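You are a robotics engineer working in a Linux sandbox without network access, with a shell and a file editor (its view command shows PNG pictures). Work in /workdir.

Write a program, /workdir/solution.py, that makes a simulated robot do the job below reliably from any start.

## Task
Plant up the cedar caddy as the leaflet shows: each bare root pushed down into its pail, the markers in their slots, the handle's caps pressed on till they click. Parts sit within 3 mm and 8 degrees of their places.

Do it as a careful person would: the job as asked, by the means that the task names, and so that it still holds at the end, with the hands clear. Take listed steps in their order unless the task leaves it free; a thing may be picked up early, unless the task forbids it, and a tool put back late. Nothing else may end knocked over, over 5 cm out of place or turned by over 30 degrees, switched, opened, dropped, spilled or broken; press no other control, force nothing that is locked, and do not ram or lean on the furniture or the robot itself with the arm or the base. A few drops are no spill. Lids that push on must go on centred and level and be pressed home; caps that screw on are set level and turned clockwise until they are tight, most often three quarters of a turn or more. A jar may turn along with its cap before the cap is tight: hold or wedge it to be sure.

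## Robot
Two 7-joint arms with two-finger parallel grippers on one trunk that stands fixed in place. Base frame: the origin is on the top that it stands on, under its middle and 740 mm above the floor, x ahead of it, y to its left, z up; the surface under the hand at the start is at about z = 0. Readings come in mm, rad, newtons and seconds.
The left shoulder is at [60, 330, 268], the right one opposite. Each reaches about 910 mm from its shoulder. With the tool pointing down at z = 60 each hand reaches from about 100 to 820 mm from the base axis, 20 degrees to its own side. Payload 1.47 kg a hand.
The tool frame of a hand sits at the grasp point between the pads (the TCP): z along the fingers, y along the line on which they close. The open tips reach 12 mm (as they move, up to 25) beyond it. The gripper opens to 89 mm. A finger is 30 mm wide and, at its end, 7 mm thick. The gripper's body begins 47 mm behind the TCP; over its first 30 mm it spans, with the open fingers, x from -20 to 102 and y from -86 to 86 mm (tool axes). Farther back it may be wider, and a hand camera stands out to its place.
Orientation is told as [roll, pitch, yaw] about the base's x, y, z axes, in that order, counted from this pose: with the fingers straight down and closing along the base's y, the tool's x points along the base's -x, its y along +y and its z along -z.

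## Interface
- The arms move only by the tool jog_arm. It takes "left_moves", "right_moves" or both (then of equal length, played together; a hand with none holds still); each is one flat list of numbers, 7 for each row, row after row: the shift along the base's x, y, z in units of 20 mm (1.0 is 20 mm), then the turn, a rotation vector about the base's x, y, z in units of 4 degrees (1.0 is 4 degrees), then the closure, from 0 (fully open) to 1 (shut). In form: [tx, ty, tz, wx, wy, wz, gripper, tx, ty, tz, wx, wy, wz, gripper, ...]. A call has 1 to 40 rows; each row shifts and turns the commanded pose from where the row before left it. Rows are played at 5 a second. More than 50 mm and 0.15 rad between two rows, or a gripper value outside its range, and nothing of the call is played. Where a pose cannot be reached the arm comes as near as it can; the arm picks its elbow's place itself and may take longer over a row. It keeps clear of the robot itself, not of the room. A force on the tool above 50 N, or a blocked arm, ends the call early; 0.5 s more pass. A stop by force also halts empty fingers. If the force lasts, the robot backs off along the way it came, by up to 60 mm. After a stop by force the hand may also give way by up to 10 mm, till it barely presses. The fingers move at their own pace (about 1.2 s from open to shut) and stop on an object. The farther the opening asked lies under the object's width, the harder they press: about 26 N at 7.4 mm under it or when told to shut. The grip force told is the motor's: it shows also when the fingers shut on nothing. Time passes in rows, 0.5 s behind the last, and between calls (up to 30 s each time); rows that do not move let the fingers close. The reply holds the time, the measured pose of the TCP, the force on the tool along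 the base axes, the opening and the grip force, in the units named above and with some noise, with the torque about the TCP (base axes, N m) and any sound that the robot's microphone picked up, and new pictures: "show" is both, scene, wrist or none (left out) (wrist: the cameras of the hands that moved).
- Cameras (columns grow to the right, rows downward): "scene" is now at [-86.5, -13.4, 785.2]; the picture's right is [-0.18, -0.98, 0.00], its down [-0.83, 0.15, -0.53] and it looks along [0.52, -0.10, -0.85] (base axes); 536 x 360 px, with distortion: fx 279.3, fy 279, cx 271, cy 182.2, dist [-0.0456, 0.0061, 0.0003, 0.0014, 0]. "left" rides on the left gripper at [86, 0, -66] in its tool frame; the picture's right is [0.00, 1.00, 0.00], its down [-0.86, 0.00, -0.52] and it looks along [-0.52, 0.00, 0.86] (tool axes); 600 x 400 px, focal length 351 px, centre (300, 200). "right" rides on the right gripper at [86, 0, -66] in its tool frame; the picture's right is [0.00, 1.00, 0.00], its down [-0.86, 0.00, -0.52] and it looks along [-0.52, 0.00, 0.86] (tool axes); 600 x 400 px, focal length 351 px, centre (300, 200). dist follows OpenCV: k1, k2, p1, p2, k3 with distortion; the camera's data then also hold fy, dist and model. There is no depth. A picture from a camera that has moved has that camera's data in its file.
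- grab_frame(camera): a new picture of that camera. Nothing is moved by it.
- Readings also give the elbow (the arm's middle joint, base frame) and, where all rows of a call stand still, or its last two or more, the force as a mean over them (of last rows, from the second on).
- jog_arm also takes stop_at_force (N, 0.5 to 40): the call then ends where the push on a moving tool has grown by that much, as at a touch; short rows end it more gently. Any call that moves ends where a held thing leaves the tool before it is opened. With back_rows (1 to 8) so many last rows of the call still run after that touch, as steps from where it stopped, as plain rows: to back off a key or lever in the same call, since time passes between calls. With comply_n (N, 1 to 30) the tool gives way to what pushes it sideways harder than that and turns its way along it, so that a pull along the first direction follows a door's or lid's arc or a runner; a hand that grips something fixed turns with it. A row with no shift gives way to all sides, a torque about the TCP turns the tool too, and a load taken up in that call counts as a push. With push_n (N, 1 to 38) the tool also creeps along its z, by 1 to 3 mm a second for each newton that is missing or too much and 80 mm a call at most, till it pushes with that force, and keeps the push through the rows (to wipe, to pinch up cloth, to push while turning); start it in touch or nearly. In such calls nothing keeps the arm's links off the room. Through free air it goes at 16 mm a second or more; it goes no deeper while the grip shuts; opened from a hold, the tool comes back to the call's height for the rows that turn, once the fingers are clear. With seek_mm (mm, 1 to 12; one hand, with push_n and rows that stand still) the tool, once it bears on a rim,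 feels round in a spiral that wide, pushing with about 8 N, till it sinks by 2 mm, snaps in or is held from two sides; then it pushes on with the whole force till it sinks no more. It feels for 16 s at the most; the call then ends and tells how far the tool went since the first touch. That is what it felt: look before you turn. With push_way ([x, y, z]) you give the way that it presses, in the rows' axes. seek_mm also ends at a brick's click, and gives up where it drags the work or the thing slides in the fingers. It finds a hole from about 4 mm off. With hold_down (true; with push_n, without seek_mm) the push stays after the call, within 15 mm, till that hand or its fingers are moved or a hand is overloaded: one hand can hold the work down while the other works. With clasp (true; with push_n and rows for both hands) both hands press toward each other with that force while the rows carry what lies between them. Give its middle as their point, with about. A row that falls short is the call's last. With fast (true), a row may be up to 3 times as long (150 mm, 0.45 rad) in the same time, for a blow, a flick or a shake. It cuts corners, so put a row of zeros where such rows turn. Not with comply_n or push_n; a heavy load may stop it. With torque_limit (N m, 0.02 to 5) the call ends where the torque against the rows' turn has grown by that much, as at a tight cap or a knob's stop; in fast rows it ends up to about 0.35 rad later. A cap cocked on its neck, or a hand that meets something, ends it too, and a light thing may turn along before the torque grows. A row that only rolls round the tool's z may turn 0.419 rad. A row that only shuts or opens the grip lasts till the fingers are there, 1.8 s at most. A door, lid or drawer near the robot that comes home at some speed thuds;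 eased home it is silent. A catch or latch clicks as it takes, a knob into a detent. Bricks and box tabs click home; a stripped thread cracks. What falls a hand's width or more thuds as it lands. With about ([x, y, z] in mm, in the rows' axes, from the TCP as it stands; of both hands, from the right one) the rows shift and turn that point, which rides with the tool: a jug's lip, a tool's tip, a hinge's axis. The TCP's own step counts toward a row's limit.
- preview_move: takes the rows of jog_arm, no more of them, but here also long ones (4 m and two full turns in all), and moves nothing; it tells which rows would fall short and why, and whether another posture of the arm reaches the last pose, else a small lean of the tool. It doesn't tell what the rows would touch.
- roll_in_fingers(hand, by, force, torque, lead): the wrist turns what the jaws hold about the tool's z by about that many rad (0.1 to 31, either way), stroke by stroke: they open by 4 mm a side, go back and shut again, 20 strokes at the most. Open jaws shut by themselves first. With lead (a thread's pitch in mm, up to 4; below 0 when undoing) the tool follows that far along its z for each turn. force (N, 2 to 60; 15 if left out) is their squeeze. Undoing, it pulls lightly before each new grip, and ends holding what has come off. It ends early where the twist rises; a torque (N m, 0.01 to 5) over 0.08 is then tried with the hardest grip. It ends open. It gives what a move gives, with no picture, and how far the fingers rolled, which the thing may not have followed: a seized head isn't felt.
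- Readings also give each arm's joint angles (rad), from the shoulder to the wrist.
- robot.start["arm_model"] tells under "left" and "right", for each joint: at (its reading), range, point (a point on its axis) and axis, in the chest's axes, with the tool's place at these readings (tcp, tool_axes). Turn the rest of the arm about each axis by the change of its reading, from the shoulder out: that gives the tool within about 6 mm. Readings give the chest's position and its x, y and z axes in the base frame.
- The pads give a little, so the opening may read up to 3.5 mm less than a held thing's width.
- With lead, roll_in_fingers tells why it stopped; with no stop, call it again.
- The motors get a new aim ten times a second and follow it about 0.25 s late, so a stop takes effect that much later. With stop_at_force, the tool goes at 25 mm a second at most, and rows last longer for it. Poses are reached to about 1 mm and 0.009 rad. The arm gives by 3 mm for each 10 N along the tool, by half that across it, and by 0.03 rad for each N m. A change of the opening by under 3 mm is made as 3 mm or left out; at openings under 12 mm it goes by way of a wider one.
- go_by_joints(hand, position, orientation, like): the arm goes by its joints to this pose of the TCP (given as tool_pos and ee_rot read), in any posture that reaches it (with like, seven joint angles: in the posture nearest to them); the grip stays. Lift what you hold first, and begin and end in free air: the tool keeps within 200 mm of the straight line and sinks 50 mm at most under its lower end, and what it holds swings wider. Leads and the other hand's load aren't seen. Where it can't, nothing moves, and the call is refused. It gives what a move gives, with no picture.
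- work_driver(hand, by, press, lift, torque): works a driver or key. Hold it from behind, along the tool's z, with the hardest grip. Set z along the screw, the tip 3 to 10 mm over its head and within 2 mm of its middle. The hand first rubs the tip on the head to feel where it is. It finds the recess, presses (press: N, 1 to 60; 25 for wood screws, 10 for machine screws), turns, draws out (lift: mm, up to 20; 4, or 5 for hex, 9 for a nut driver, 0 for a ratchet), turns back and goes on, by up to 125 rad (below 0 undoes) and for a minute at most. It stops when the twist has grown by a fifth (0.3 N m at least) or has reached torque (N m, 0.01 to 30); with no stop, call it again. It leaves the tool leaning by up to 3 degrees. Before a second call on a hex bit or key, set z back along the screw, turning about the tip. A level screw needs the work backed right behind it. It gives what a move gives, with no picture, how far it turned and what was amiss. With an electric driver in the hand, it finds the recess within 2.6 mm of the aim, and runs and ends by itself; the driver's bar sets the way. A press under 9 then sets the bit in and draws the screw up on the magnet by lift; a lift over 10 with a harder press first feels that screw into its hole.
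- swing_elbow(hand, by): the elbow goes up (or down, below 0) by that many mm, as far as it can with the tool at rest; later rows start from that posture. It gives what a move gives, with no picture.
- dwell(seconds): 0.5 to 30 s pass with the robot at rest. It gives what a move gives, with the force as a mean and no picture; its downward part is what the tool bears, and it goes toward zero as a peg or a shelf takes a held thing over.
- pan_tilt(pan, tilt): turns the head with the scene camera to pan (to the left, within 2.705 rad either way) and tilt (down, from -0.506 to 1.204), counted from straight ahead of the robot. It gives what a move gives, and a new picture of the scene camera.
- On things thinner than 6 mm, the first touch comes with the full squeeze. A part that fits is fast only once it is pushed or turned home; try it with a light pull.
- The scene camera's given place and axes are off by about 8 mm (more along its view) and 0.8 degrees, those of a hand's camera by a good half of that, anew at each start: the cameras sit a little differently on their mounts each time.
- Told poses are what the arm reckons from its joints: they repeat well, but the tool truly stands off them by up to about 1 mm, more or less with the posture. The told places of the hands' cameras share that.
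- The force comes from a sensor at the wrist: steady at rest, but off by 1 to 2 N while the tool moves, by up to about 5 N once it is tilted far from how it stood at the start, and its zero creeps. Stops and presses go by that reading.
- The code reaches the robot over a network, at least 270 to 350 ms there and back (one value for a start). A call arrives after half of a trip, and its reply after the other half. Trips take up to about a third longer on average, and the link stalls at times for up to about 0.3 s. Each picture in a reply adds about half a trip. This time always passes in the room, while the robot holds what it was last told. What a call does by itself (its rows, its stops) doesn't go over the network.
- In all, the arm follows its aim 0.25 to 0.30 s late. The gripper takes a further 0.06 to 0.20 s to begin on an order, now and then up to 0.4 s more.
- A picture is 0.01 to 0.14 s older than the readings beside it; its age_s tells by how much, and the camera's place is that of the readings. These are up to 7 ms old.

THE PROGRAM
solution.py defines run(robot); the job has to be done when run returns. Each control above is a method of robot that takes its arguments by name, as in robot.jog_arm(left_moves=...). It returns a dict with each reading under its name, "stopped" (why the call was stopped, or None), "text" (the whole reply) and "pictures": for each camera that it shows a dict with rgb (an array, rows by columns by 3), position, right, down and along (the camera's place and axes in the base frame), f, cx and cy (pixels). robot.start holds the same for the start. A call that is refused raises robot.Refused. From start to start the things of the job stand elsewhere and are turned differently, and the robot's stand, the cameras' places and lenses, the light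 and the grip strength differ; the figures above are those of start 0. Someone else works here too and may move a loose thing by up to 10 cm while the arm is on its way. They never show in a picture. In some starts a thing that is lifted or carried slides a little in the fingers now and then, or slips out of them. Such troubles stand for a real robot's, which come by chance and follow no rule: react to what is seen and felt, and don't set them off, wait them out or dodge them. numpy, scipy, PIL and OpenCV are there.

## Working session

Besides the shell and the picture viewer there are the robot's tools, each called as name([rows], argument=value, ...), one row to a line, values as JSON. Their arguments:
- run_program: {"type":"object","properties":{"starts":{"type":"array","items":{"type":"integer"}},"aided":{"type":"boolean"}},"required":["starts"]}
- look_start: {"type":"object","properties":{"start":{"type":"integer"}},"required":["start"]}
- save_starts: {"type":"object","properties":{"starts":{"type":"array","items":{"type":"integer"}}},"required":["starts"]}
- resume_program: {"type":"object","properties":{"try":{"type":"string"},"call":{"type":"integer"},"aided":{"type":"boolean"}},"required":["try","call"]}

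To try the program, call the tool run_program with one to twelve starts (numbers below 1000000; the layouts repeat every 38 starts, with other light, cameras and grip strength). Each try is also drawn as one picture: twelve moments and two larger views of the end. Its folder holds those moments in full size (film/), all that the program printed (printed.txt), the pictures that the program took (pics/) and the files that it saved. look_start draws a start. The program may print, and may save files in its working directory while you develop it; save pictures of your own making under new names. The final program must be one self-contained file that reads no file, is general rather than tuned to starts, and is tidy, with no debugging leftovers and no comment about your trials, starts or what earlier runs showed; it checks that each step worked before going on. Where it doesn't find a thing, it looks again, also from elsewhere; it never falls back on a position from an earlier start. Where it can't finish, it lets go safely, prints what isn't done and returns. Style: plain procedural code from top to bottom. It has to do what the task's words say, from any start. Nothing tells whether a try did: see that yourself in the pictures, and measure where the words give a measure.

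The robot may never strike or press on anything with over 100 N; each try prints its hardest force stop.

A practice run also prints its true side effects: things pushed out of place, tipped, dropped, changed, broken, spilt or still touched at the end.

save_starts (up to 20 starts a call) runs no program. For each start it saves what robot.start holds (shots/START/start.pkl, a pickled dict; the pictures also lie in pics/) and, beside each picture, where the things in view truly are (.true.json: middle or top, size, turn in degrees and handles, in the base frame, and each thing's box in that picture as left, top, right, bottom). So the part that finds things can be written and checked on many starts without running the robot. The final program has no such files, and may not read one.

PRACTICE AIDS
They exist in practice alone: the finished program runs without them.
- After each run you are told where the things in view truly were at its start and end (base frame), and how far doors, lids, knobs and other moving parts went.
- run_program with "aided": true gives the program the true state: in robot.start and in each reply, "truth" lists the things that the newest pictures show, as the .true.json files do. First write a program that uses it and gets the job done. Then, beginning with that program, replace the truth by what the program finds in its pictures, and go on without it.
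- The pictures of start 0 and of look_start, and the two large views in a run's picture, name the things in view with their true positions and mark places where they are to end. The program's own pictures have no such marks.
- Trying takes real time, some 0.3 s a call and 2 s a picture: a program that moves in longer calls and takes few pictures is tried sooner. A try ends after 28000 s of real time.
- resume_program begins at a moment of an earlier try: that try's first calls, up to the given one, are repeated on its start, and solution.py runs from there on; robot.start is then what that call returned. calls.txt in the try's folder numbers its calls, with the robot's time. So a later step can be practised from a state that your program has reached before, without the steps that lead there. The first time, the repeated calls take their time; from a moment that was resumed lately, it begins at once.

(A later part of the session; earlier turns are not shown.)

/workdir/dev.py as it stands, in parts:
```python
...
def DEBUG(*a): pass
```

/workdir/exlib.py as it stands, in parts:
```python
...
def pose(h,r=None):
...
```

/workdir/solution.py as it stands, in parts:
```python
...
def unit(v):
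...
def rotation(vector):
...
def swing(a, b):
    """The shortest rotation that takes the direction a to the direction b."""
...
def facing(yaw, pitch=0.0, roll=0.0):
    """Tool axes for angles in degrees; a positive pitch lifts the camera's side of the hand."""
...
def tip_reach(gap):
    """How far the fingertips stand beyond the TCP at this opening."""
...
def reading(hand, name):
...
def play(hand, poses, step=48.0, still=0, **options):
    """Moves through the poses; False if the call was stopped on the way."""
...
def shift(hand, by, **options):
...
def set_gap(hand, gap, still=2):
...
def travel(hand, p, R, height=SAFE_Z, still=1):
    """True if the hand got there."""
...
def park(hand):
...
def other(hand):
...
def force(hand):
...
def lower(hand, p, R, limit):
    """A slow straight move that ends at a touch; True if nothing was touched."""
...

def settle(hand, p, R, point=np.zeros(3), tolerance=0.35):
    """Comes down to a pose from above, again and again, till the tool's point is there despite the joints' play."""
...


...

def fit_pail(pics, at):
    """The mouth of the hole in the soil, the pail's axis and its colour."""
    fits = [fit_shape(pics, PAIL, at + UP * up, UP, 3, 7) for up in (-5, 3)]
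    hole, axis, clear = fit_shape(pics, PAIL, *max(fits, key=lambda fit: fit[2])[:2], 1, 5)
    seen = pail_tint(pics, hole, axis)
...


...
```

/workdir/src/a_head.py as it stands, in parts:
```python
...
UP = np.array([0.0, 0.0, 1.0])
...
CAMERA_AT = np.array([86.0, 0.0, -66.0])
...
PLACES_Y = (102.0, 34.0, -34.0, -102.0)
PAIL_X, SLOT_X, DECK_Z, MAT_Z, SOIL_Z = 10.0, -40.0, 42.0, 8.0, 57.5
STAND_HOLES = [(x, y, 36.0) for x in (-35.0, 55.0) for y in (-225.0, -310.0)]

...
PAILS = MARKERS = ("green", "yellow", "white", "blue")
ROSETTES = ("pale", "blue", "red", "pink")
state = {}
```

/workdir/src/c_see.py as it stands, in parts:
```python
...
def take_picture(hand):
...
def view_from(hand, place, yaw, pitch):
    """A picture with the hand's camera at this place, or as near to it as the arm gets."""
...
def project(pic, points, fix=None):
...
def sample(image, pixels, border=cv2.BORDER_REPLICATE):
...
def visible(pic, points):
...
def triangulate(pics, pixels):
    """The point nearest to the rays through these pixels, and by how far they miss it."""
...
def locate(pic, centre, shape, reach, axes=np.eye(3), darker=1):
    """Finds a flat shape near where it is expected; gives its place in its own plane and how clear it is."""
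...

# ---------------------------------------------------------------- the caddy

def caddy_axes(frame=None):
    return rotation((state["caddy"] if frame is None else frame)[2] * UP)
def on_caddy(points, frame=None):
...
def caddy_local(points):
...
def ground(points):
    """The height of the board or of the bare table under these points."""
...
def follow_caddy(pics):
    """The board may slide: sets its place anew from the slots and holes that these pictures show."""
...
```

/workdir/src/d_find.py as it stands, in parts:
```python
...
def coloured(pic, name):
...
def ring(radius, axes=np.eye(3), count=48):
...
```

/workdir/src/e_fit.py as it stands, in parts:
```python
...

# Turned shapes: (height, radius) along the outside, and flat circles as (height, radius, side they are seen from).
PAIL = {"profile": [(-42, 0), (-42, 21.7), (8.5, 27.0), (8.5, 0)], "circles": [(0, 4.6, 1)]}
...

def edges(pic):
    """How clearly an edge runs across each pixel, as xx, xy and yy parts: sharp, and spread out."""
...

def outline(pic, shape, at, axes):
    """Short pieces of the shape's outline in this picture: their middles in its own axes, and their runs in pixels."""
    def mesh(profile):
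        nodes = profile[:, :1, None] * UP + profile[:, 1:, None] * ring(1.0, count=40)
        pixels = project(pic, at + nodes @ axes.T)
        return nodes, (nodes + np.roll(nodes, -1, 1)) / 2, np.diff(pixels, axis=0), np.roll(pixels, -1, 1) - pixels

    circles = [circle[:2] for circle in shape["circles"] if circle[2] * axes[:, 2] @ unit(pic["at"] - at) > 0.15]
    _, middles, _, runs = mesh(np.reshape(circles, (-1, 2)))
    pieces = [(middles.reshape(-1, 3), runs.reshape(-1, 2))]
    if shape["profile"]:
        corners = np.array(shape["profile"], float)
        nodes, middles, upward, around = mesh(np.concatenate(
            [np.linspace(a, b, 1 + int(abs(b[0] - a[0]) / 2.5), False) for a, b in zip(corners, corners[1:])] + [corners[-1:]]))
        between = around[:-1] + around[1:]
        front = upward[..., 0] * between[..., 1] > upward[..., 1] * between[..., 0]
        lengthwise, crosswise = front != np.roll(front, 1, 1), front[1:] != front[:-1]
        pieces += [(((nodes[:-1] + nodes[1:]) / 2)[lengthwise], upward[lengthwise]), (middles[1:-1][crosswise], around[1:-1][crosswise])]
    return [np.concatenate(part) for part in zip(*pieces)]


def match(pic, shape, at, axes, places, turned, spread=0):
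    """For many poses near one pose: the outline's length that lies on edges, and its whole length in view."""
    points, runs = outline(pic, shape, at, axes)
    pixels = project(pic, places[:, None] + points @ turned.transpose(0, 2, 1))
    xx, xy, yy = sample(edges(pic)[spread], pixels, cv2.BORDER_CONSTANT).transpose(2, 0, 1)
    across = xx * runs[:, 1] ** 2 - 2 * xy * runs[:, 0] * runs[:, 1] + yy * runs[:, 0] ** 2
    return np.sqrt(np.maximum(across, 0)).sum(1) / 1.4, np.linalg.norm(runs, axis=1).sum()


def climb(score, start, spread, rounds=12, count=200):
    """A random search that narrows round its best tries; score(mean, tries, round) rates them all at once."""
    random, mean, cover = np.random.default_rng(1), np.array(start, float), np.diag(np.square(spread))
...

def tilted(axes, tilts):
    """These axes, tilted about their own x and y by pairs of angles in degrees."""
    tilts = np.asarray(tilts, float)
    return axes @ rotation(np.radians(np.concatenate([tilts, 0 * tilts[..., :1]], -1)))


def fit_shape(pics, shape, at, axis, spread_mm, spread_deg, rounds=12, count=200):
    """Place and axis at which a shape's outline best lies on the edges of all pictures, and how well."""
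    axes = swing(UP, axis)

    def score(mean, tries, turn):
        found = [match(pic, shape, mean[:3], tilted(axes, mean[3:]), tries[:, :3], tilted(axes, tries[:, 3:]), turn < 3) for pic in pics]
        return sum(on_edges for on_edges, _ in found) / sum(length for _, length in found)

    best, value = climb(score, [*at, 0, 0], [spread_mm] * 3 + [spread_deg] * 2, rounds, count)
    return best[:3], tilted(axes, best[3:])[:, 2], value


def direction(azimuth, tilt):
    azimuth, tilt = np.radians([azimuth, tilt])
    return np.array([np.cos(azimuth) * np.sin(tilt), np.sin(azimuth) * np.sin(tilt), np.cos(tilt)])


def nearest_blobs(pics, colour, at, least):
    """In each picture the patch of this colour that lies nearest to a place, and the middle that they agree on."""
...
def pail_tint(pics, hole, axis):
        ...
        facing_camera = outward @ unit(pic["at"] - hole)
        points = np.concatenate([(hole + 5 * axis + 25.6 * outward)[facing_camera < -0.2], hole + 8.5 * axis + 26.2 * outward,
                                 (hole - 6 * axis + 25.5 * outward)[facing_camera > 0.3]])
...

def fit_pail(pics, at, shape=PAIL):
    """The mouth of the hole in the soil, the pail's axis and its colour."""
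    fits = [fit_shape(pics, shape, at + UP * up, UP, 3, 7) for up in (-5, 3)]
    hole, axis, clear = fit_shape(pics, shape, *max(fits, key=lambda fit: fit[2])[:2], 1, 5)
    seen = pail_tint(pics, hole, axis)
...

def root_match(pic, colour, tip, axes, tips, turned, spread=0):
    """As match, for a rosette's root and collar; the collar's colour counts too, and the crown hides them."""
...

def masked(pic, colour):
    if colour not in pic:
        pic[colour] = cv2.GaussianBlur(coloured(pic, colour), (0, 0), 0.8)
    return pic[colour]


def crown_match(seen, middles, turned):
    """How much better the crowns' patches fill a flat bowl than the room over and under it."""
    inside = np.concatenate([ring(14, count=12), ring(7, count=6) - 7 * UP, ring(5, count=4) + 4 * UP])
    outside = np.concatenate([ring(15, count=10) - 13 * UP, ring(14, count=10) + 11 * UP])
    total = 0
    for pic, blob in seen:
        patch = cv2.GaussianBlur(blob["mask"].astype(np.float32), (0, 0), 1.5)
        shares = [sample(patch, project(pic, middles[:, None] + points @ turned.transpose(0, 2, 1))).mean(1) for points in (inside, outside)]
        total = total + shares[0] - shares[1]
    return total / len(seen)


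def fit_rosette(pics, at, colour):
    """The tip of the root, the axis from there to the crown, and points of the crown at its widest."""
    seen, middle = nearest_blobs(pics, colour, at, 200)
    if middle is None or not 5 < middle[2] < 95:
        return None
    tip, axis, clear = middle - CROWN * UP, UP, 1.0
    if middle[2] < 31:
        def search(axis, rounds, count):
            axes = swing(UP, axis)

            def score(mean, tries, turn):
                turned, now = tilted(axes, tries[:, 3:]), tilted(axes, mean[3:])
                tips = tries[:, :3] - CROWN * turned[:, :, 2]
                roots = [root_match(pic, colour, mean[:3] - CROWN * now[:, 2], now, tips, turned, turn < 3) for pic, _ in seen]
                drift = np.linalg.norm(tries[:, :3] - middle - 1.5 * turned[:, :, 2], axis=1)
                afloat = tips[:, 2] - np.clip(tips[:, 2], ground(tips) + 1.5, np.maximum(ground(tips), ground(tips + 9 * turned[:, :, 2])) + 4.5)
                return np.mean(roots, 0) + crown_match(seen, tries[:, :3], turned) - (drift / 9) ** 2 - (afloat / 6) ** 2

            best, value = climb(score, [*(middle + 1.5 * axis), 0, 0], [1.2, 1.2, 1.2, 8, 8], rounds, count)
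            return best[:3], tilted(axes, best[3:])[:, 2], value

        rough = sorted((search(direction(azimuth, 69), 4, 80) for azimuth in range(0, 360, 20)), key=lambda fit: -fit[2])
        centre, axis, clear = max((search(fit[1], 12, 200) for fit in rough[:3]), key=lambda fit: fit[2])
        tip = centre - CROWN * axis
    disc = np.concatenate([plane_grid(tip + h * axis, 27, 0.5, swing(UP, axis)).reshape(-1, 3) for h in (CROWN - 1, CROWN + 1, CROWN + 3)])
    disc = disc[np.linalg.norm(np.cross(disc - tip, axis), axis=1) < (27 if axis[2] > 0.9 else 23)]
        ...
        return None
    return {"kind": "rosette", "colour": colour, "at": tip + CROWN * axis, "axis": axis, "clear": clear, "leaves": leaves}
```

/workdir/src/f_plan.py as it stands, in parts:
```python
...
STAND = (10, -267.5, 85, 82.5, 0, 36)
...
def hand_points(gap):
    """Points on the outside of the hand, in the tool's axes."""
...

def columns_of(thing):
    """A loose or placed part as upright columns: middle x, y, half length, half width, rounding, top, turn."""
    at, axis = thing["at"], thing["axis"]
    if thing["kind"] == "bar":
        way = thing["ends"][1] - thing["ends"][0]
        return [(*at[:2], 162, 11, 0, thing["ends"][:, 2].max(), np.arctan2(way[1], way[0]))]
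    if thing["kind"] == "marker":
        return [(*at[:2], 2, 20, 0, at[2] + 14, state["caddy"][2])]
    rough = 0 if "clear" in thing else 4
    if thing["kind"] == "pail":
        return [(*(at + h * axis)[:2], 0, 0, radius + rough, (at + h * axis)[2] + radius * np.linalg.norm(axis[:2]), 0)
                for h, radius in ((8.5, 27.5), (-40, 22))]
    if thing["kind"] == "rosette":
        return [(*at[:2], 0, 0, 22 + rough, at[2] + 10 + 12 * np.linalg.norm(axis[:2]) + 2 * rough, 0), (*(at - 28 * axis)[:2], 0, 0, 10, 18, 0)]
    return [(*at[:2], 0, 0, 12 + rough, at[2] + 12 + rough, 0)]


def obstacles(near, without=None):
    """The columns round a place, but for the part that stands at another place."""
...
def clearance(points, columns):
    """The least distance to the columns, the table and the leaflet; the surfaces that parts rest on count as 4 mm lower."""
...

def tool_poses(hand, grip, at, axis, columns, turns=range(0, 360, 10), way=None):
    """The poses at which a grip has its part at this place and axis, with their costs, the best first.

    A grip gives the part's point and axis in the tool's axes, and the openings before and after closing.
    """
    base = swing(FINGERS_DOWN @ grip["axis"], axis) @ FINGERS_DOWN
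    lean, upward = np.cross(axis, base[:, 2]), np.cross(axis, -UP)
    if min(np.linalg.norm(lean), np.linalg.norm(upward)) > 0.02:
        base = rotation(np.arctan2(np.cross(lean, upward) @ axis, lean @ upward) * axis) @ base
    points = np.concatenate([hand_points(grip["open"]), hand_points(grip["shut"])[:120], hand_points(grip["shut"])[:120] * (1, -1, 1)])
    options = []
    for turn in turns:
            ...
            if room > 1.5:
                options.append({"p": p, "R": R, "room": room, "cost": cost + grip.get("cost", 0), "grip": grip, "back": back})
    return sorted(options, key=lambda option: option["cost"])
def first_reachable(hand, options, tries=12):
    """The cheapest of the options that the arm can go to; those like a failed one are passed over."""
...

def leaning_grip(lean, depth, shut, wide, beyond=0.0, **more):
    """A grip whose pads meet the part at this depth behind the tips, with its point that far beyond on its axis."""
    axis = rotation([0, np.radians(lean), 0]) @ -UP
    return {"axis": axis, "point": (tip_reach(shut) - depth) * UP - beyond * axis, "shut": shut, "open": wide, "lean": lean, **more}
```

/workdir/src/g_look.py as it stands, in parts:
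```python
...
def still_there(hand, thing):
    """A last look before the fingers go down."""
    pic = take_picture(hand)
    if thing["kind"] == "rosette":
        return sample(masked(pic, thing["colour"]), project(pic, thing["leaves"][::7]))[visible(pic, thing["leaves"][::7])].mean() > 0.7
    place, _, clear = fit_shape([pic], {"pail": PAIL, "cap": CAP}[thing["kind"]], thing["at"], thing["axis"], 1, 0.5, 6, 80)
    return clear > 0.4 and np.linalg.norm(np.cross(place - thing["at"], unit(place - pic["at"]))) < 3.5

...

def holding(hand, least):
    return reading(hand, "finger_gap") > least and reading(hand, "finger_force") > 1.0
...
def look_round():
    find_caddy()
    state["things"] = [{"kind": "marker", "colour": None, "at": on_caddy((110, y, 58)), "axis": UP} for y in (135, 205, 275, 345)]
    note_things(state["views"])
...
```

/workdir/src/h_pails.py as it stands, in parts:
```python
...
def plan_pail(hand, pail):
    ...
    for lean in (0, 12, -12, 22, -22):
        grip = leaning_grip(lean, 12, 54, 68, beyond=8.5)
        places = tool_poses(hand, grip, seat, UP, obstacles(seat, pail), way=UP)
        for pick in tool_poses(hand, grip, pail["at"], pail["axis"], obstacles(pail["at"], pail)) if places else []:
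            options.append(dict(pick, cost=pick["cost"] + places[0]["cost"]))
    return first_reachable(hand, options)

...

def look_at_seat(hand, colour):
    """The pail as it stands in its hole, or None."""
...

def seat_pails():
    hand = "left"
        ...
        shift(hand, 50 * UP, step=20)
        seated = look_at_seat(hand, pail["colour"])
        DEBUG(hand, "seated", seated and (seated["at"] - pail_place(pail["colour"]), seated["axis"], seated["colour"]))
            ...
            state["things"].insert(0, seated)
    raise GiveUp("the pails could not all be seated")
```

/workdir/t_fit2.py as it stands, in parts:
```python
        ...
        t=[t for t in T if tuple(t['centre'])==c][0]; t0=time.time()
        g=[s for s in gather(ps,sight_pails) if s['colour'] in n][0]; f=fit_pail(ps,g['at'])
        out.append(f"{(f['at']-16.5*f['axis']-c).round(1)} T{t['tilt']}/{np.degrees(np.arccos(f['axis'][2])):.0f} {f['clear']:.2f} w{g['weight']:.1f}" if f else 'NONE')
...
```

```bash
cd /workdir; python - <<'E'
s=open('src/a_head.py').read()
s=s.replace("8.0, 57.5","8.0, 58.5").replace("STAND_HOLES =","RACK_PLACES = [(110.0, y, 60.0) for y in (135.0, 205.0, 275.0, 345.0)]\nPEG_TOPS = [(10.0, 150.0, 159.0), (10.0, -150.0, 159.0)]\nSTAND_HOLES =")
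open('src/a_head.py','w').write(s)

s=open('src/c_see.py').read()
s=s.replace('''

# ---------------------------------------------------------------- the caddy''','''

def find_mark(pics, near, shape, reach, axes=np.eye(3)):
    """The place of a dark flat shape from two or more pictures, or None."""
    found = [(pic, *locate(pic, near, shape, reach, axes)) for pic in pics]
    found = [(pic, project(pic, place)) for pic, place, score in found if score > 0.55]
    if len(found) < 2:
        return None
    point, miss = triangulate(*zip(*found))
    return point if miss < 1.2 else None


# ---------------------------------------------------------------- the caddy''')
open('src/c_see.py','w').write(s)

s=open('src/e_fit.py').read()
a=s.index('# Turned shapes'); b=s.index('def edges')
s=s[:a]+'''# A turned shape has a profile of (height, radius), a flat one a clockwise polygon and a thickness.
# Circles are (x, height, radius, the side they are seen from).
PAIL = {"profile": [(-42.5, 0), (-42.5, 21.7), (7.5, 27.0), (7.5, 0)], "circles": [(0, 0, 4.6, 1)]}
CAP = {"profile": [(-11, 0), (-11, 11), (5, 11), (8, 9.6), (10, 6.5), (11, 0)], "circles": [(0, -11, 4.1, -1)]}
ROOT = {"profile": [(0, 0), (0, 2.2), (3, 3.2), (18, 3.2), (18.5, 6), (21.5, 7.5), (24, 7)], "circles": []}
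PEG = {"profile": [(-27, 0), (-27, 4), (-1, 4), (0, 3.2), (0, 0)], "circles": [(0, 0, 3.2, 1)]}
PEG_IN_BAR = {"profile": [(-12, 0), (-12, 4.3), (-11, 4), (-1, 4), (0, 3.2), (0, 0)], "circles": [(0, 0, 3.2, 1)]}
MARKER = {"polygon": [(-20, 12), (20, 12), (20, -12), (6, -12), (6, -50), (-6, -50), (-6, -12), (-20, -12)], "thick": 3, "circles": []}
BAR = {"polygon": [(-162, 11), (162, 11), (162, -11), (-162, -11)], "thick": 14, "circles": [(x, 7, 4.5, 1) for x in (-150, 150)]}
CROWN = 37.2


'''+s[b:]
a=s.index('def outline'); b=s.index('def climb')
s=s[:a]+'''def outline(pic, shape, at, axes):
    """Short pieces of the shape's outline that this picture shows: their middles in its own axes, and their runs in pixels."""
    eye, around = (pic["at"] - at) @ axes, ring(1.0, count=40)
    lines = [(x, 0, z) + radius * around[np.arange(41) % 40] for x, z, radius, side in shape["circles"] if side * unit(eye - (x, 0, z))[2] > 0.15]
    corners = np.array(shape.get("polygon", []), float)
    for a, b in zip(corners, np.roll(corners, -1, 0)):
        top = np.sign(eye[2]) * shape["thick"] / 2
        for z in (top, -top) if (a[1] - b[1], b[0] - a[0]) @ (eye[:2] - a) > 0 else (top,):
            lines.append(np.linspace((*a, z), (*b, z), 2 + int(np.linalg.norm(b - a) / 3)))
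    ends = [np.stack([line[:-1], line[1:]], 1) for line in lines]
    if "profile" in shape:
        corners = np.array(shape["profile"], float)
        profile = np.concatenate([np.linspace(a, b, 1 + int(abs(b[0] - a[0]) / 2.5), False) for a, b in zip(corners, corners[1:])] + [corners[-1:]])
        nodes = profile[:, :1, None] * UP + profile[:, 1:, None] * around
        beside = np.roll(nodes, -1, 1)
        front = (np.cross(beside[1:] - nodes[:-1], nodes[1:] - beside[:-1]) * (eye - nodes[1:])).sum(2) > 0
        ends += [np.stack([nodes[:-1], nodes[1:]], 2)[front != np.roll(front, 1, 1)], np.stack([nodes, beside], 2)[1:-1][front[1:] != front[:-1]]]
    ends = np.concatenate(ends)
    shown = visible(pic, at + ends.mean(1) @ axes.T) | (np.arange(len(ends)) == 0)
    return ends[shown].mean(1), np.diff(project(pic, at + ends[shown] @ axes.T), axis=1)[:, 0]


def match(pic, shape, at, axes, places, turned, spread=0):
    """For many poses near one pose: the outline's length that lies on edges, and its whole length in view."""
    points, runs = outline(pic, shape, at, axes)
    pixels = project(pic, places[:, None] + points @ turned.transpose(0, 2, 1))
    xx, xy, yy = sample(edges(pic)[spread], pixels, cv2.BORDER_CONSTANT).transpose(2, 0, 1)
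    across = xx * runs[:, 1] ** 2 - 2 * xy * runs[:, 0] * runs[:, 1] + yy * runs[:, 0] ** 2
    return np.sqrt(np.maximum(across, 0)).sum(1) / 1.4, np.linalg.norm(runs, axis=1).sum() + 5


'''+s[b:]
a=s.index('def tilted'); b=s.index('def direction')
s=s[:a]+'''def tilted(axes, tilts):
    """These axes, turned about themselves by rotation vectors in degrees."""
    return axes @ rotation(np.radians(tilts))


def fit_pose(pics, shape, at, axes, spread_mm, spread_deg, rounds=12, count=200):
    """Place and axes at which a shape's outline best lies on the edges of all pictures, and how well."""
    def score(mean, tries, turn):
        found = [match(pic, shape, mean[:3], tilted(axes, mean[3:]), tries[:, :3], tilted(axes, tries[:, 3:]), turn < 3) for pic in pics]
        return sum(on_edges for on_edges, _ in found) / sum(length for _, length in found)

    best, value = climb(score, [*at, 0, 0, 0], [*(spread_mm * np.ones(3)), *(spread_deg * np.ones(3))], rounds, count)
    return best[:3], tilted(axes, best[3:]), value


def fit_shape(pics, shape, at, axis, spread_mm, spread_deg, rounds=12, count=200):
    """The same for a turned shape, which has only one axis that matters."""
    at, axes, value = fit_pose(pics, shape, at, swing(UP, axis), spread_mm, np.array([spread_deg, spread_deg, 0]), rounds, count)
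    return at, axes[:, 2], value


'''+s[b:]
s=s.replace("def fit_pail(pics, at, shape=PAIL)","def fit_pail(pics, at)").replace("fit_shape(pics, shape, at + UP","fit_shape(pics, PAIL, at + UP").replace("fit_shape(pics, shape, *max","fit_shape(pics, PAIL, *max")
s=s.replace("hole + 5 * axis + 25.6","hole + 4 * axis + 25.6").replace("hole + 8.5 * axis","hole + 7.5 * axis")
a=s.index('def root_match'); b=s.index('    disc = np.conc')
s=s[:a]+'''def masked(pic, colour):
    if colour not in pic:
        pic[colour] = cv2.GaussianBlur(coloured(pic, colour), (0, 0), 1.0)
    return pic[colour]


def rosette_match(pic, colour, middle, axes, middles, turned, spread):
    """Rates poses of a rosette: root and collar by their edges, the collar by its colour, the crown as a flat bowl."""
    def share(name, points):
        return sample(masked(pic, name), project(pic, middles[:, None] + points @ turned.transpose(0, 2, 1))).mean(1)

    on_edges, length = match(pic, ROOT, middle - CROWN * axes[:, 2], axes, middles - CROWN * turned[:, :, 2], turned, spread)
    hidden = share(colour, np.linspace(2 - CROWN, 16 - CROWN, 6)[:, None] * UP)
    inside = share(colour, np.concatenate([ring(14, count=12), ring(7, count=6) - 7 * UP, ring(5, count=4) + 4 * UP]))
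    outside = share(colour, np.concatenate([ring(15, count=10) - 13 * UP, ring(14, count=10) + 11 * UP]))
    return on_edges / length * (1 - hidden) + 0.25 * share("collar", (21 - CROWN) * UP + ring(4.0, count=8)) + inside - outside


def fit_root(pics, colour, middle, axis, spread_mm, penalty, rounds=12, count=200):
    """The middle of the crown and the axis from root to crown; penalty(middles, axes) keeps them within reason."""
    axes = swing(UP, axis)

    def score(mean, tries, turn):
        turned, now = tilted(axes, tries[:, 3:]), tilted(axes, mean[3:])
        values = [rosette_match(pic, colour, mean[:3], now, tries[:, :3], turned, turn < 3) for pic in pics]
        return np.mean(values, 0) - penalty(tries[:, :3], turned[:, :, 2])

    best, value = climb(score, [*middle, 0, 0, 0], [spread_mm] * 3 + [8, 8, 0], rounds, count)
    return best[:3], tilted(axes, best[3:])[:, 2], value


def fit_rosette(pics, at, colour):
    """The middle of the crown, the axis from the root to there, and points of the crown at its widest."""
    seen, centre = nearest_blobs(pics, colour, at, 200)
    if centre is None or not 5 < centre[2] < 95:
        return None

    def lying(middles, axes):
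        tips = middles - CROWN * axes
        afloat = tips[:, 2] - np.clip(tips[:, 2], ground(tips) + 1.5, np.maximum(ground(tips), ground(tips + 9 * axes)) + 4.5)
        return (np.linalg.norm(middles - centre - 1.5 * axes, axis=1) / 9) ** 2 + (afloat / 6) ** 2

    middle, axis, clear, pics = centre, UP, 1.0, [pic for pic, _ in seen]
    if centre[2] < 31:
        axes = [direction(azimuth, 69) for azimuth in range(0, 360, 20)]
        rough = sorted((fit_root(pics, colour, centre + 1.5 * axis, axis, 1.2, lying, 4, 80) for axis in axes), key=lambda fit: -fit[2])
        middle, axis, clear = max((fit_root(pics, colour, *fit[:2], 1.2, lying) for fit in rough[:3]), key=lambda fit: fit[2])
    tip = middle - CROWN * axis
'''+s[b:]
s=s.replace('"at": tip + CROWN * axis, "axis": axis, "clear": clear, "leaves"','"at": middle, "axis": axis, "clear": clear, "leaves"')
open('src/e_fit.py','w').write(s)

s=open('src/f_plan.py').read()
s=s.replace("((8.5, 27.5), (-40, 22))","((7.5, 27.5), (-40, 22))")
s=s.replace('''def tool_poses(hand, grip, at, axis, columns, turns=range(0, 360, 10), way=None):''','''def tool_poses(hand, grip, at, axis, columns, turns=range(0, 360, 10), way=None, closing=None):''')
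s=s.replace('''    A grip gives the part's point and axis in the tool's axes, and the openings before and after closing.
''','''    A grip gives the part's point and axis in the tool's axes, and the openings before and after closing.
    Turns about the axis count from the given line of closing, or else from the pose that leans least.
''')
s=s.replace('''    lean, upward = np.cross(axis, base[:, 2]), np.cross(axis, -UP)
    if min(np.linalg.norm(lean), np.linalg.norm(upward)) > 0.02:
        base = rotation(np.arctan2(np.cross(lean, upward) @ axis, lean @ upward) * axis) @ base
    points = np.concatenate([hand_points(grip["open"]), hand_points(grip["shut"])[:120], hand_points(grip["shut"])[:120] * (1, -1, 1)])
''','''    now, wanted = np.cross(axis, (base[:, 2], -UP) if closing is None else (base[:, 1], closing))
    if min(np.linalg.norm(now), np.linalg.norm(wanted)) > 0.02:
        base = rotation(np.arctan2(np.cross(now, wanted) @ axis, now @ wanted) * axis) @ base
    points = grip_points(grip)
''')
s=s.replace('''def columns_of(thing):''','''def grip_points(grip):
    shut = hand_points(grip["shut"])
    return np.concatenate([hand_points(grip["open"]), shut[shut[:, 2] > 10]])


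def columns_of(thing):''')
s=s.replace('''def leaning_grip(lean, depth, shut, wide, beyond=0.0, **more):
    """A grip whose pads meet the part at this depth behind the tips, with its point that far beyond on its axis."""
    axis = rotation([0, np.radians(lean), 0]) @ -UP
    return {"axis": axis, "point": (tip_reach(shut) - depth) * UP - beyond * axis, "shut": shut, "open": wide, "lean": lean, **more}''','''def leaning_grip(lean, depth, shut, wide, beyond=0.0, across=0.0, cost=0.0):
    """The pads meet the part at this depth behind the tips and this far across them; its point lies beyond, on its axis."""
    axis = rotation([0, np.radians(lean), 0]) @ -UP
    return {"axis": axis, "point": np.array([across, 0, tip_reach(shut) - depth]) - beyond * axis, "shut": shut, "open": wide,
            "lean": lean, "cost": cost}


def paired(picks, places):
    """The ways to take a part, each with the cost of the best way to put it down in that grip."""
    return [dict(pick, cost=pick["cost"] + places[0]["cost"]) for pick in picks] if places else []''')
s=s.replace('grip.get("cost", 0)','grip["cost"]')
s=s.replace('''    if thing["kind"] == "bar":
        way = thing["ends"][1] - thing["ends"][0]
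        return [(*at[:2], 162, 11, 0, thing["ends"][:, 2].max(), np.arctan2(way[1], way[0]))]
    if thing["kind"] == "marker":
        return [(*at[:2], 2, 20, 0, at[2] + 14, state["caddy"][2])]''','''    if thing["kind"] == "bar":
        way = thing["ends"][1] - thing["ends"][0]
        return [(*at[:2], 162, 11, 0, thing["ends"][:, 2].max(), np.arctan2(way[1], way[0]))]
    if thing["kind"] == "marker":
        return [(*at[:2], 2, 20, 0, at[2] + 12, state["caddy"][2])]''')
open('src/f_plan.py','w').write(s)

s=open('src/b_move.py').read()
s=s.replace('''def settle(hand''','''def push_down(hand, lowest, most, step):
    """Goes down in small steps and gives way sideways, till this height, this force or a snap; gives the force."""
    play(hand, [], still=3)
    zero, heard = force(hand), len(state["heard"])
    for _ in range(45):
        load, left = force(hand) - zero, pose(hand)[0][2] - lowest
        if left < 0.4 or load[2] > most or "snap" in state["heard"][heard:]:
            break
        if not shift(hand, (0.15 * load[0], 0.15 * load[1], -min(step, left + 0.3)), still=3):
            break
    return force(hand)[2] - zero[2]


def settle(hand''')
open('src/b_move.py','w').write(s)

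s=open('src/h_pails.py').read()
s=s.replace('''        grip = leaning_grip(lean, 12, 54, 68, beyond=8.5)
        places = tool_poses(hand, grip, seat, UP, obstacles(seat, pail), way=UP)
        for pick in tool_poses(hand, grip, pail["at"], pail["axis"], obstacles(pail["at"], pail)) if places else []:
            options.append(dict(pick, cost=pick["cost"] + places[0]["cost"]))
''','''        grip = leaning_grip(lean, 18 - 0.27 * abs(lean), 54, 68, beyond=7.5)
        options += paired(tool_poses(hand, grip, pail["at"], pail["axis"], obstacles(pail["at"], pail)),
                          tool_poses(hand, grip, seat, UP, obstacles(seat, pail), way=UP))
''')
a=s.index('def look_at_seat'); b=s.index('def seat_pails')
s=s[:a]+'''def is_seated(hand, colour):
    """Only an upright pail sinks deep enough for the hole in its soil to be at its place."""
    pics = [view_from(hand, pail_place(colour) + (30, aside, 240), 180, 20) for aside in (-80, 80)]
    follow_caddy(pics)
    hole = find_mark(pics, pail_place(colour), (4.5,), 9)
    DEBUG(hand, "seated", hole is not None and hole - pail_place(colour))
    return hole is not None and np.linalg.norm(hole[:2] - pail_place(colour)[:2]) < 3 and hole[2] < SOIL_Z + 4


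'''+s[b:]
a=s.index('        seated = look_at_seat'); b=s.index('    raise GiveUp("the pails could')
s=s[:a]+'''        if is_seated(hand, pail["colour"]):
            state["placed"].append(dict(pail, at=pail_place(pail["colour"]), axis=UP))
'''+s[b:]
open('src/h_pails.py','w').write(s)

s=open('src/g_look.py').read()
s=s.replace('''on_caddy((110, y, 58)), "axis": UP} for y in (135, 205, 275, 345)]''','''on_caddy(place), "axis": UP} for place in RACK_PLACES]''')
s=s.replace('''    pic = take_picture(hand)
    if thing["kind"] == "rosette":
        return sample(masked(pic, thing["colour"]), project(pic, thing["leaves"][::7]))[visible(pic, thing["leaves"][::7])].mean() > 0.7
    place, _, clear = fit_shape([pic], {"pail": PAIL, "cap": CAP}[thing["kind"]], thing["at"], thing["axis"], 1, 0.5, 6, 80)
''','''    if thing["kind"] == "marker":
        return True
    pic = take_picture(hand)
    if thing["kind"] == "rosette":
        leaves = thing["leaves"][::7]
        DEBUG(hand, "there", sample(masked(pic, thing["colour"]), project(pic, leaves))[visible(pic, leaves)].mean())
        return (sample(masked(pic, thing["colour"]), project(pic, leaves)) > 0.4).sum() >= 0.7 * visible(pic, leaves).sum()
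    shape = {"pail": PAIL, "cap": CAP, "bar": BAR}[thing["kind"]]
    place, _, clear = fit_pose([pic], shape, thing["at"], thing.get("axes", swing(UP, thing["axis"])), 1, 0.2, 6, 80)
    DEBUG(hand, "there", clear, place - thing["at"])
''')
s=s.replace('''def holding(hand''','''def side_views(hand, p, R, grip, target):
    """Two pictures of a target under the held part, from either side of a pose and with the hand turned as there."""
    aside, behind = unit(R[:, 1] * (1, 1, 0)), unit(R[:, 0] * (1, 1, 0))
    points, columns = hand_points(grip["shut"]) @ R.T, obstacles(target)
    for up, back in ((45, 0), (60, 10), (75, 25), (90, 45), (115, 70)):
        middle = p + up * UP + back * behind * (grip["lean"] > 20)
        if min(clearance(middle + far * aside + points, columns) for far in (-35, -17, 0, 17, 35)) > 8:
            break
    pics = []
    travel(hand, middle, R, still=0)
    for far in (-35, 35):
        play(hand, [(middle + far * aside, R)], step=25, still=2)
        pics.append(take_picture(hand))
    play(hand, [(middle, R), (p + up * UP, R)], step=25)
    return pics


def press_on(hand, top, without, sink, most, step):
    """Presses a part down with the shut fingertips; gives the height of its top under that force."""
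    options = [option for lean in (0, 12, -12) for option in
               tool_poses(hand, leaning_grip(lean, 0, 0, 0, cost=abs(lean) / 3), top, UP, obstacles(top, without), way=UP)]
    option = first_reachable(hand, options)
    if not option:
        raise GiveUp("there is no room to press a part home")
    p, R = option["p"], option["R"]
    state["aim"][hand] = pose(hand)
    shift(hand, 25 * UP)
    set_gap(hand, 0)
    travel(hand, p + (sink + 25) * UP, R)
    settle(hand, p + (sink + 6) * UP, R, tolerance=0.8)
    lower(hand, state["aim"][hand][0] - (sink + 3) * UP, R, 2.5)
    shift(hand, 2 * UP)
    load = push_down(hand, p[2] - 4, most, step)
    height = top[2] + pose(hand)[0][2] - p[2]
    DEBUG(hand, "pressed", height - top[2], load, option["room"], state["heard"][-30:])
    shift(hand, 40 * UP, step=10)
    return height


def holding(hand''')
open('src/g_look.py','w').write(s)
E
cat > src/i_rosettes.py <<'E'


# ---------------------------------------------------------------- step 2: the rosettes

STATION = np.array([330.0, -90.0, 330.0])
PLANTED_Z = 76.7


def soil_hole(colour):
    return pail_place(PAILS[ROSETTES.index(colour)])


def crown_span(rosette, closing):
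    """The crown's width along a line of closing, and the middle of that width."""
    along = (rosette["leaves"] - rosette["at"]) @ closing
    return np.ptp(along) + 1.5, rosette["at"] + closing * (along.max() + along.min()) / 2


def planting_poses(hand, grip, colour, without=None):
    """Poses with the root ten millimetres deep in its pail."""
    hole = soil_hole(colour)
    return tool_poses(hand, grip, hole + (CROWN - 10) * UP, UP, obstacles(hole, without), way=UP)


def plan_rosette(hand, rosette):
    """A standing crown is taken where it is narrow; a lying one aslant, so that the hand can set it upright."""
    axis, columns, options = rosette["axis"], obstacles(rosette["at"], rosette), []
    if axis[2] > 0.9:
        lines = [direction(azimuth, 90) for azimuth in range(0, 180, 10)]
        widths = np.array([crown_span(rosette, line)[0] for line in lines])
        costs = 0.4 * (widths - widths.min()) + 1.5 * (widths - np.minimum(np.roll(widths, 1), np.roll(widths, -1))).clip(0)
        holds = [(0, 9, 0, 0), (15, 8, 0, 1), (-15, 8, 0, 1), (30, 7, 0, 3)]
    else:
        lines = [rotation(np.radians(roll) * axis) @ unit(np.cross(UP, axis)) for roll in (0, 10, -10, 20, -20)]
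        costs = [0, 1, 1, 3, 3]
        holds = [(side * lean, depth, side * across, cost + 4 * (side < 0)) for side in (1, -1) for lean, depth, across, cost in
                 ((44, 7, 0, 0), (44, 5.5, 0, 1.5), (35, 6, -3, 1), (52, 7, 2, 0), (26, 5, -5, 3))]
    for lean, depth, across, cost in holds:
        places = planting_poses(hand, leaning_grip(lean, depth, 35, 46, across=across), rosette["colour"], rosette)
        for line, more in zip(lines, costs):
            width, middle = crown_span(rosette, line)
            for spare in (14, 7):
                grip = leaning_grip(lean, depth, width - 4, width + spare, across=across, cost=cost + more + 3 * (spare < 10))
                options += paired(tool_poses(hand, grip, middle, axis, columns, (0, 180), closing=line), places)
    return first_reachable(hand, options)


def grip_gently(hand, gap):
    """Closes in small steps till the leaves press back a little."""
    while gap > 22:
        set_gap(hand, gap, still=4)
        if reading(hand, "finger_force") > 3.0:
            return True
        gap -= 3.05
    return False


def lift_rosette(hand, rosette):
    """Straight up, unless the root lies under the edge of the stand."""
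    x, y = caddy_local(rosette["at"] - CROWN * rosette["axis"])[:2] - STAND[:2]
    under = np.array(STAND[2:4]) + 6 - np.abs([x, y])
    if rosette["axis"][2] < 0.9 and under.min() > 0:
        side = under.argmin()
        shift(hand, 3 * UP + caddy_axes()[:, side] * np.sign((x, y)[side]) * (under[side] + 3), step=4)
    shift(hand, 70 * UP, step=10)


def measure_root(hand, grip, colour):
    """Shows the held rosette to the other hand's camera from several sides; gives the grip as it really is, or None."""
    viewer, views = other(hand), []
    yaws = (120, 165, 225, 285) if abs(grip["lean"]) < 20 else (180, 235, 305, 350) if grip["lean"] > 0 else (60, 125, 180, 350)
    for yaw in yaws:
        if not travel(hand, STATION, facing(yaw), still=2) or not holding(hand, 20):
            park(viewer)
            return None
        if not views:
            own = in_tool(take_picture(hand), hand)
            views = [(own, np.zeros((3, 3)))] if grip["lean"] > 20 else []
            travel(viewer, STATION + (0, 200, -45) - facing(-90, -50) @ CAMERA_AT, facing(-90, -50), height=330, still=2)
        views.append((in_tool(take_picture(viewer), hand), pose(hand)[1].T))
    park(viewer)

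    def near_grip(middles, axes):
        return (np.linalg.norm(middles - grip["point"], axis=1) / 30) ** 2 + (np.linalg.norm(axes - grip["axis"], axis=1) / 1.2) ** 2

    def misses(x):
        points = x[:3] + np.outer(heights, unit(x[3:6]))
        return np.concatenate([(project(pic, points + turn @ x[6:]) - pixels).ravel() for pic, turn, pixels in seen]
                              + [0.2 * x[6:], 0.03 * (x[:3] - grip["point"]), x[3:6] - grip["axis"]])

    heights, seen = np.array([2 - CROWN, 21 - CROWN]), []
    for pic, turn in views:
        middle, axis, clear = max((fit_root([pic], colour, grip["point"] + down * UP, grip["axis"], 3, near_grip) for down in (-3, 0, 4)),
                                  key=lambda fit: fit[2])
        seen.append((pic, turn, project(pic, middle + np.outer(heights, axis))))
        DEBUG(hand, " view", middle, axis, clear)
    fit = least_squares(misses, [*grip["point"], *grip["axis"], 0, 0, 0], loss="cauchy", f_scale=1.0)
    DEBUG(hand, "root", fit.x[:3], unit(fit.x[3:6]), "nominal", grip["point"], "offset", fit.x[6:], "miss", fit.fun[:-9])
    if np.median(np.abs(fit.fun[:-9])) > 2:
        return None
    return dict(grip, point=fit.x[:3], axis=unit(fit.x[3:6]), shut=reading(hand, "finger_gap"), open=reading(hand, "finger_gap") + 9,
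                crown=crown_pixel(own, colour, fit.x[:3]))


def crown_pixel(pic, colour, middle):
    """The centre of the crown's colour round where the held rosette should be."""
    rows, columns = np.nonzero(coloured(pic, colour))
    pixels = np.stack([columns, rows], 1)
    near = pixels[np.linalg.norm(pixels - project(pic, middle), axis=1) < 90]
    return near.mean(0) if len(near) else np.zeros(2)


def insert_root(hand, grip, colour):
    """Feeds the root into the hole in the soil; False if it missed, or the rosette has moved in the fingers."""
    place = first_reachable(hand, planting_poses(hand, grip, colour))
    if not place:
        return False
    p, R, hole = place["p"], place["R"], soil_hole(colour)
    pics = side_views(hand, p + 10 * UP, R, grip, hole)
    found = find_mark(pics, hole, (4.5,), 7)
    now = crown_pixel(in_tool(take_picture(hand), hand), colour, grip["point"])
    DEBUG(hand, "hole", found is not None and found - hole, "slid", now - grip["crown"], "room", place["room"], "yaw", np.degrees(reading(hand, "ee_rot")))
    if found is None or not holding(hand, 20) or np.linalg.norm(now - grip["crown"]) > 6:
        return False
    p, points, columns = p + found - hole, grip_points(grip) @ R.T, obstacles(hole)
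    deepest = max(down for down in range(10) if down == 0 or clearance(place["p"] - down * UP + points, columns) > 1.5)
    for across, aside in ((0, 0), (1.6, 0), (-1.6, 0), (0, 1.6), (0, -1.6)):
        top = p + 14 * UP + across * unit(R[:, 0] * (1, 1, 0)) + aside * unit(R[:, 1] * (1, 1, 0))
        error = settle(hand, top, R, grip["point"] - CROWN * grip["axis"])
        load = push_down(hand, p[2] + 3, 1.0, 1.5)
        DEBUG(hand, " poke", error, pose(hand)[0] - p, load)
        if pose(hand)[0][2] < p[2] + 5:
            load = push_down(hand, p[2] - deepest, 4.0, 1.5)
            DEBUG(hand, " in", deepest, pose(hand)[0] - p, load, state["heard"][-20:])
            return True
        shift(hand, 10 * UP, step=5)
    shift(hand, 40 * UP, step=10)
    return False


def is_planted(hand, colour):
    place = soil_hole(colour) * (1, 1, 0) + PLANTED_Z * UP
    pics = [view_from(hand, place + (30, aside, 230), 180, 20) for aside in (-80, 80)]
    follow_caddy(pics)
    middle = nearest_blobs(pics, colour, place, 200)[1]
    DEBUG(hand, "planted", middle is not None and middle - place, tell(colour + " rosette"))
    return middle is not None and np.linalg.norm(middle[:2] - place[:2]) < 6 and abs(middle[2] - place[2]) < 5


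def plant_rosettes():
    hand = "right"
    for _ in range(14):
        wanted = [colour for colour in ROSETTES if not any(thing["kind"] == "rosette" and thing["colour"] == colour for thing in state["placed"])]
        if not wanted:
            return
        rosette = min((next_thing("rosette", colour) for colour in wanted), key=lambda thing: thing["axis"][2] < 0.9)
        colour, stood = rosette["colour"], rosette["axis"][2] > 0.9
        park(other(hand))
        if not look_closely(hand, rosette):
            forget(rosette, True)
            continue
        if stood and rosette["axis"][2] < 0.9 and len(wanted) > 1:
            continue
        pick = plan_rosette(hand, rosette)
        DEBUG(hand, "rosette", colour, rosette["at"], rosette["axis"], pick and (pick["room"], pick["grip"]["lean"], pick["grip"]["shut"], pick["grip"]["open"]))
        if not pick:
            raise GiveUp(f"there is no room to take the {colour} rosette")
        if not reach_for(hand, pick, rosette, 4):
            DEBUG(hand, "not reached")
            continue
        if not grip_gently(hand, pick["grip"]["shut"] + 1):
            DEBUG(hand, "no grip")
            set_gap(hand, pick["grip"]["open"])
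            shift(hand, 60 * pick["back"], step=15)
            continue
        DEBUG(hand, "gripped")
        lift_rosette(hand, rosette)
        grip = pick["grip"]
        for _ in range(3):
            measured = measure_root(hand, grip, colour)
            grip = measured or grip
            if not holding(hand, 20) or (measured and insert_root(hand, grip, colour)):
                break
        else:
            raise GiveUp(f"the {colour} rosette does not go into its pail")
        if not holding(hand, 20):
            DEBUG(hand, "lost")
            continue
        forget(rosette)
        set_gap(hand, grip["open"], still=3)
        shift(hand, 20 * UP, step=5)
        press_on(hand, soil_hole(colour) * (1, 1, 0) + 85.5 * UP, None, 12, 7, 1.0)
        if is_planted(hand, colour):
            state["placed"].append(dict(rosette, at=soil_hole(colour) * (1, 1, 0) + PLANTED_Z * UP, axis=UP))
    raise GiveUp("the rosettes could not all be planted")
E
python build.py look_round,seat_pails,plant_rosettes; python t_fit3.py 2>&1 | cut -c1-70 | head -7;  python t_fit2.py c 2>&1 | head -4;  python t_fit2.py p 2>&1 | head -2
```

```text
2 red T 56 62 az -59 tipz 4.9 cz 22.2 1.26 -20.2 17.6 0.8s
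32 red T 56 60 az -60 tipz 3.5 cz 22.2 1.51 -15.6 17.4 0.8s
8 red T 69 73 az -67 tipz 12.7 cz 23.5 1.42 -15.6 17.4 0.8s
22 red T 81 81 az -81 tipz 11.2 cz 17.1 1.41 -14.7 17.7 0.8s
24 red T 69 73 az -67 tipz 12.1 cz 22.8 1.56 -15.3 17.6 0.7s
25 red T 69 76 az -65 tipz 12.1 cz 21.2 1.37 -17.2 16.1 0.7s
25 pink T 69 81 az -221 tipz 9.9 cz 15.8 1.15 -14.3 14.9 0.7s
2 [-0.7 -0.5  0.8] T122/123 0.89 [-1.3 -0.3  0. ] T0/0 0.86 0.7s
32 NONE NONE 0.1s
8 [-0.5 -0.1  0.3] T0/0 0.82 [0.8 0.7 0.1] T0/0 0.81 0.7s
10 [0.6 1.  0.8] T90/88 0.84 [-0.4  1.1  0.5] T0/0 0.90 0.7s
Traceback (most recent call last):
  File "/workdir/t_fit2.py", line 8, in <module>
```

```bash
cd /workdir; wc -l src/* solution.py; sed -i "s/g=\[s for s in gather(ps,sight_pails) if s\['colour'\] in n\]\[0\]/g=min(gather(ps,sight_pails),key=lambda s:np.linalg.norm(s['at']-c))/; s/16.5\*f/17.5*f/" t_fit2.py; python t_fit2.py p 2>&1 | head -3; tail -2 solution.py
```

```text
    27 src/a_head.py
   187 src/b_move.py
   202 src/c_see.py
   147 src/d_find.py
   199 src/e_fit.py
   130 src/f_plan.py
   223 src/g_look.py
    81 src/h_pails.py
   195 src/i_rosettes.py
    46 src/x_dev.py
  1440 solution.py
  2877 total
2 [-1.4  0.2  0.5] T19/19 0.79 w2.6 [-1.6 -0.1 -0. ] T0/1 0.82 w2.3 [-1.5  0.   2.2] T0/2 0.82 w3.9 [-1.7 -0.4  0.3] T0/1 0.78 w2.9 0.9s
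32 [ 0.1 -0.3  1.1] T0/1 0.82 w2.3 [ 0.1 -0.  -0.2] T0/0 0.87 w2.3 [-0.1  0.3  1.7] T0/1 0.83 w4.4 [0.3 0.  0.8] T0/1 0.80 w2.5 0.7s
8 [-0.4  0.8  1.5] T0/2 0.77 w1.4 [-0.1  0.1 -0.2] T0/2 0.84 w2.4 [0.1 0.6 1.9] T0/2 0.83 w3.5 [0.  0.2 1. ] T16/15 0.83 w3.4 0.7s
def run(robot):
    dev_run(robot,[look_round,seat_pails,plant_rosettes],None,0)
```

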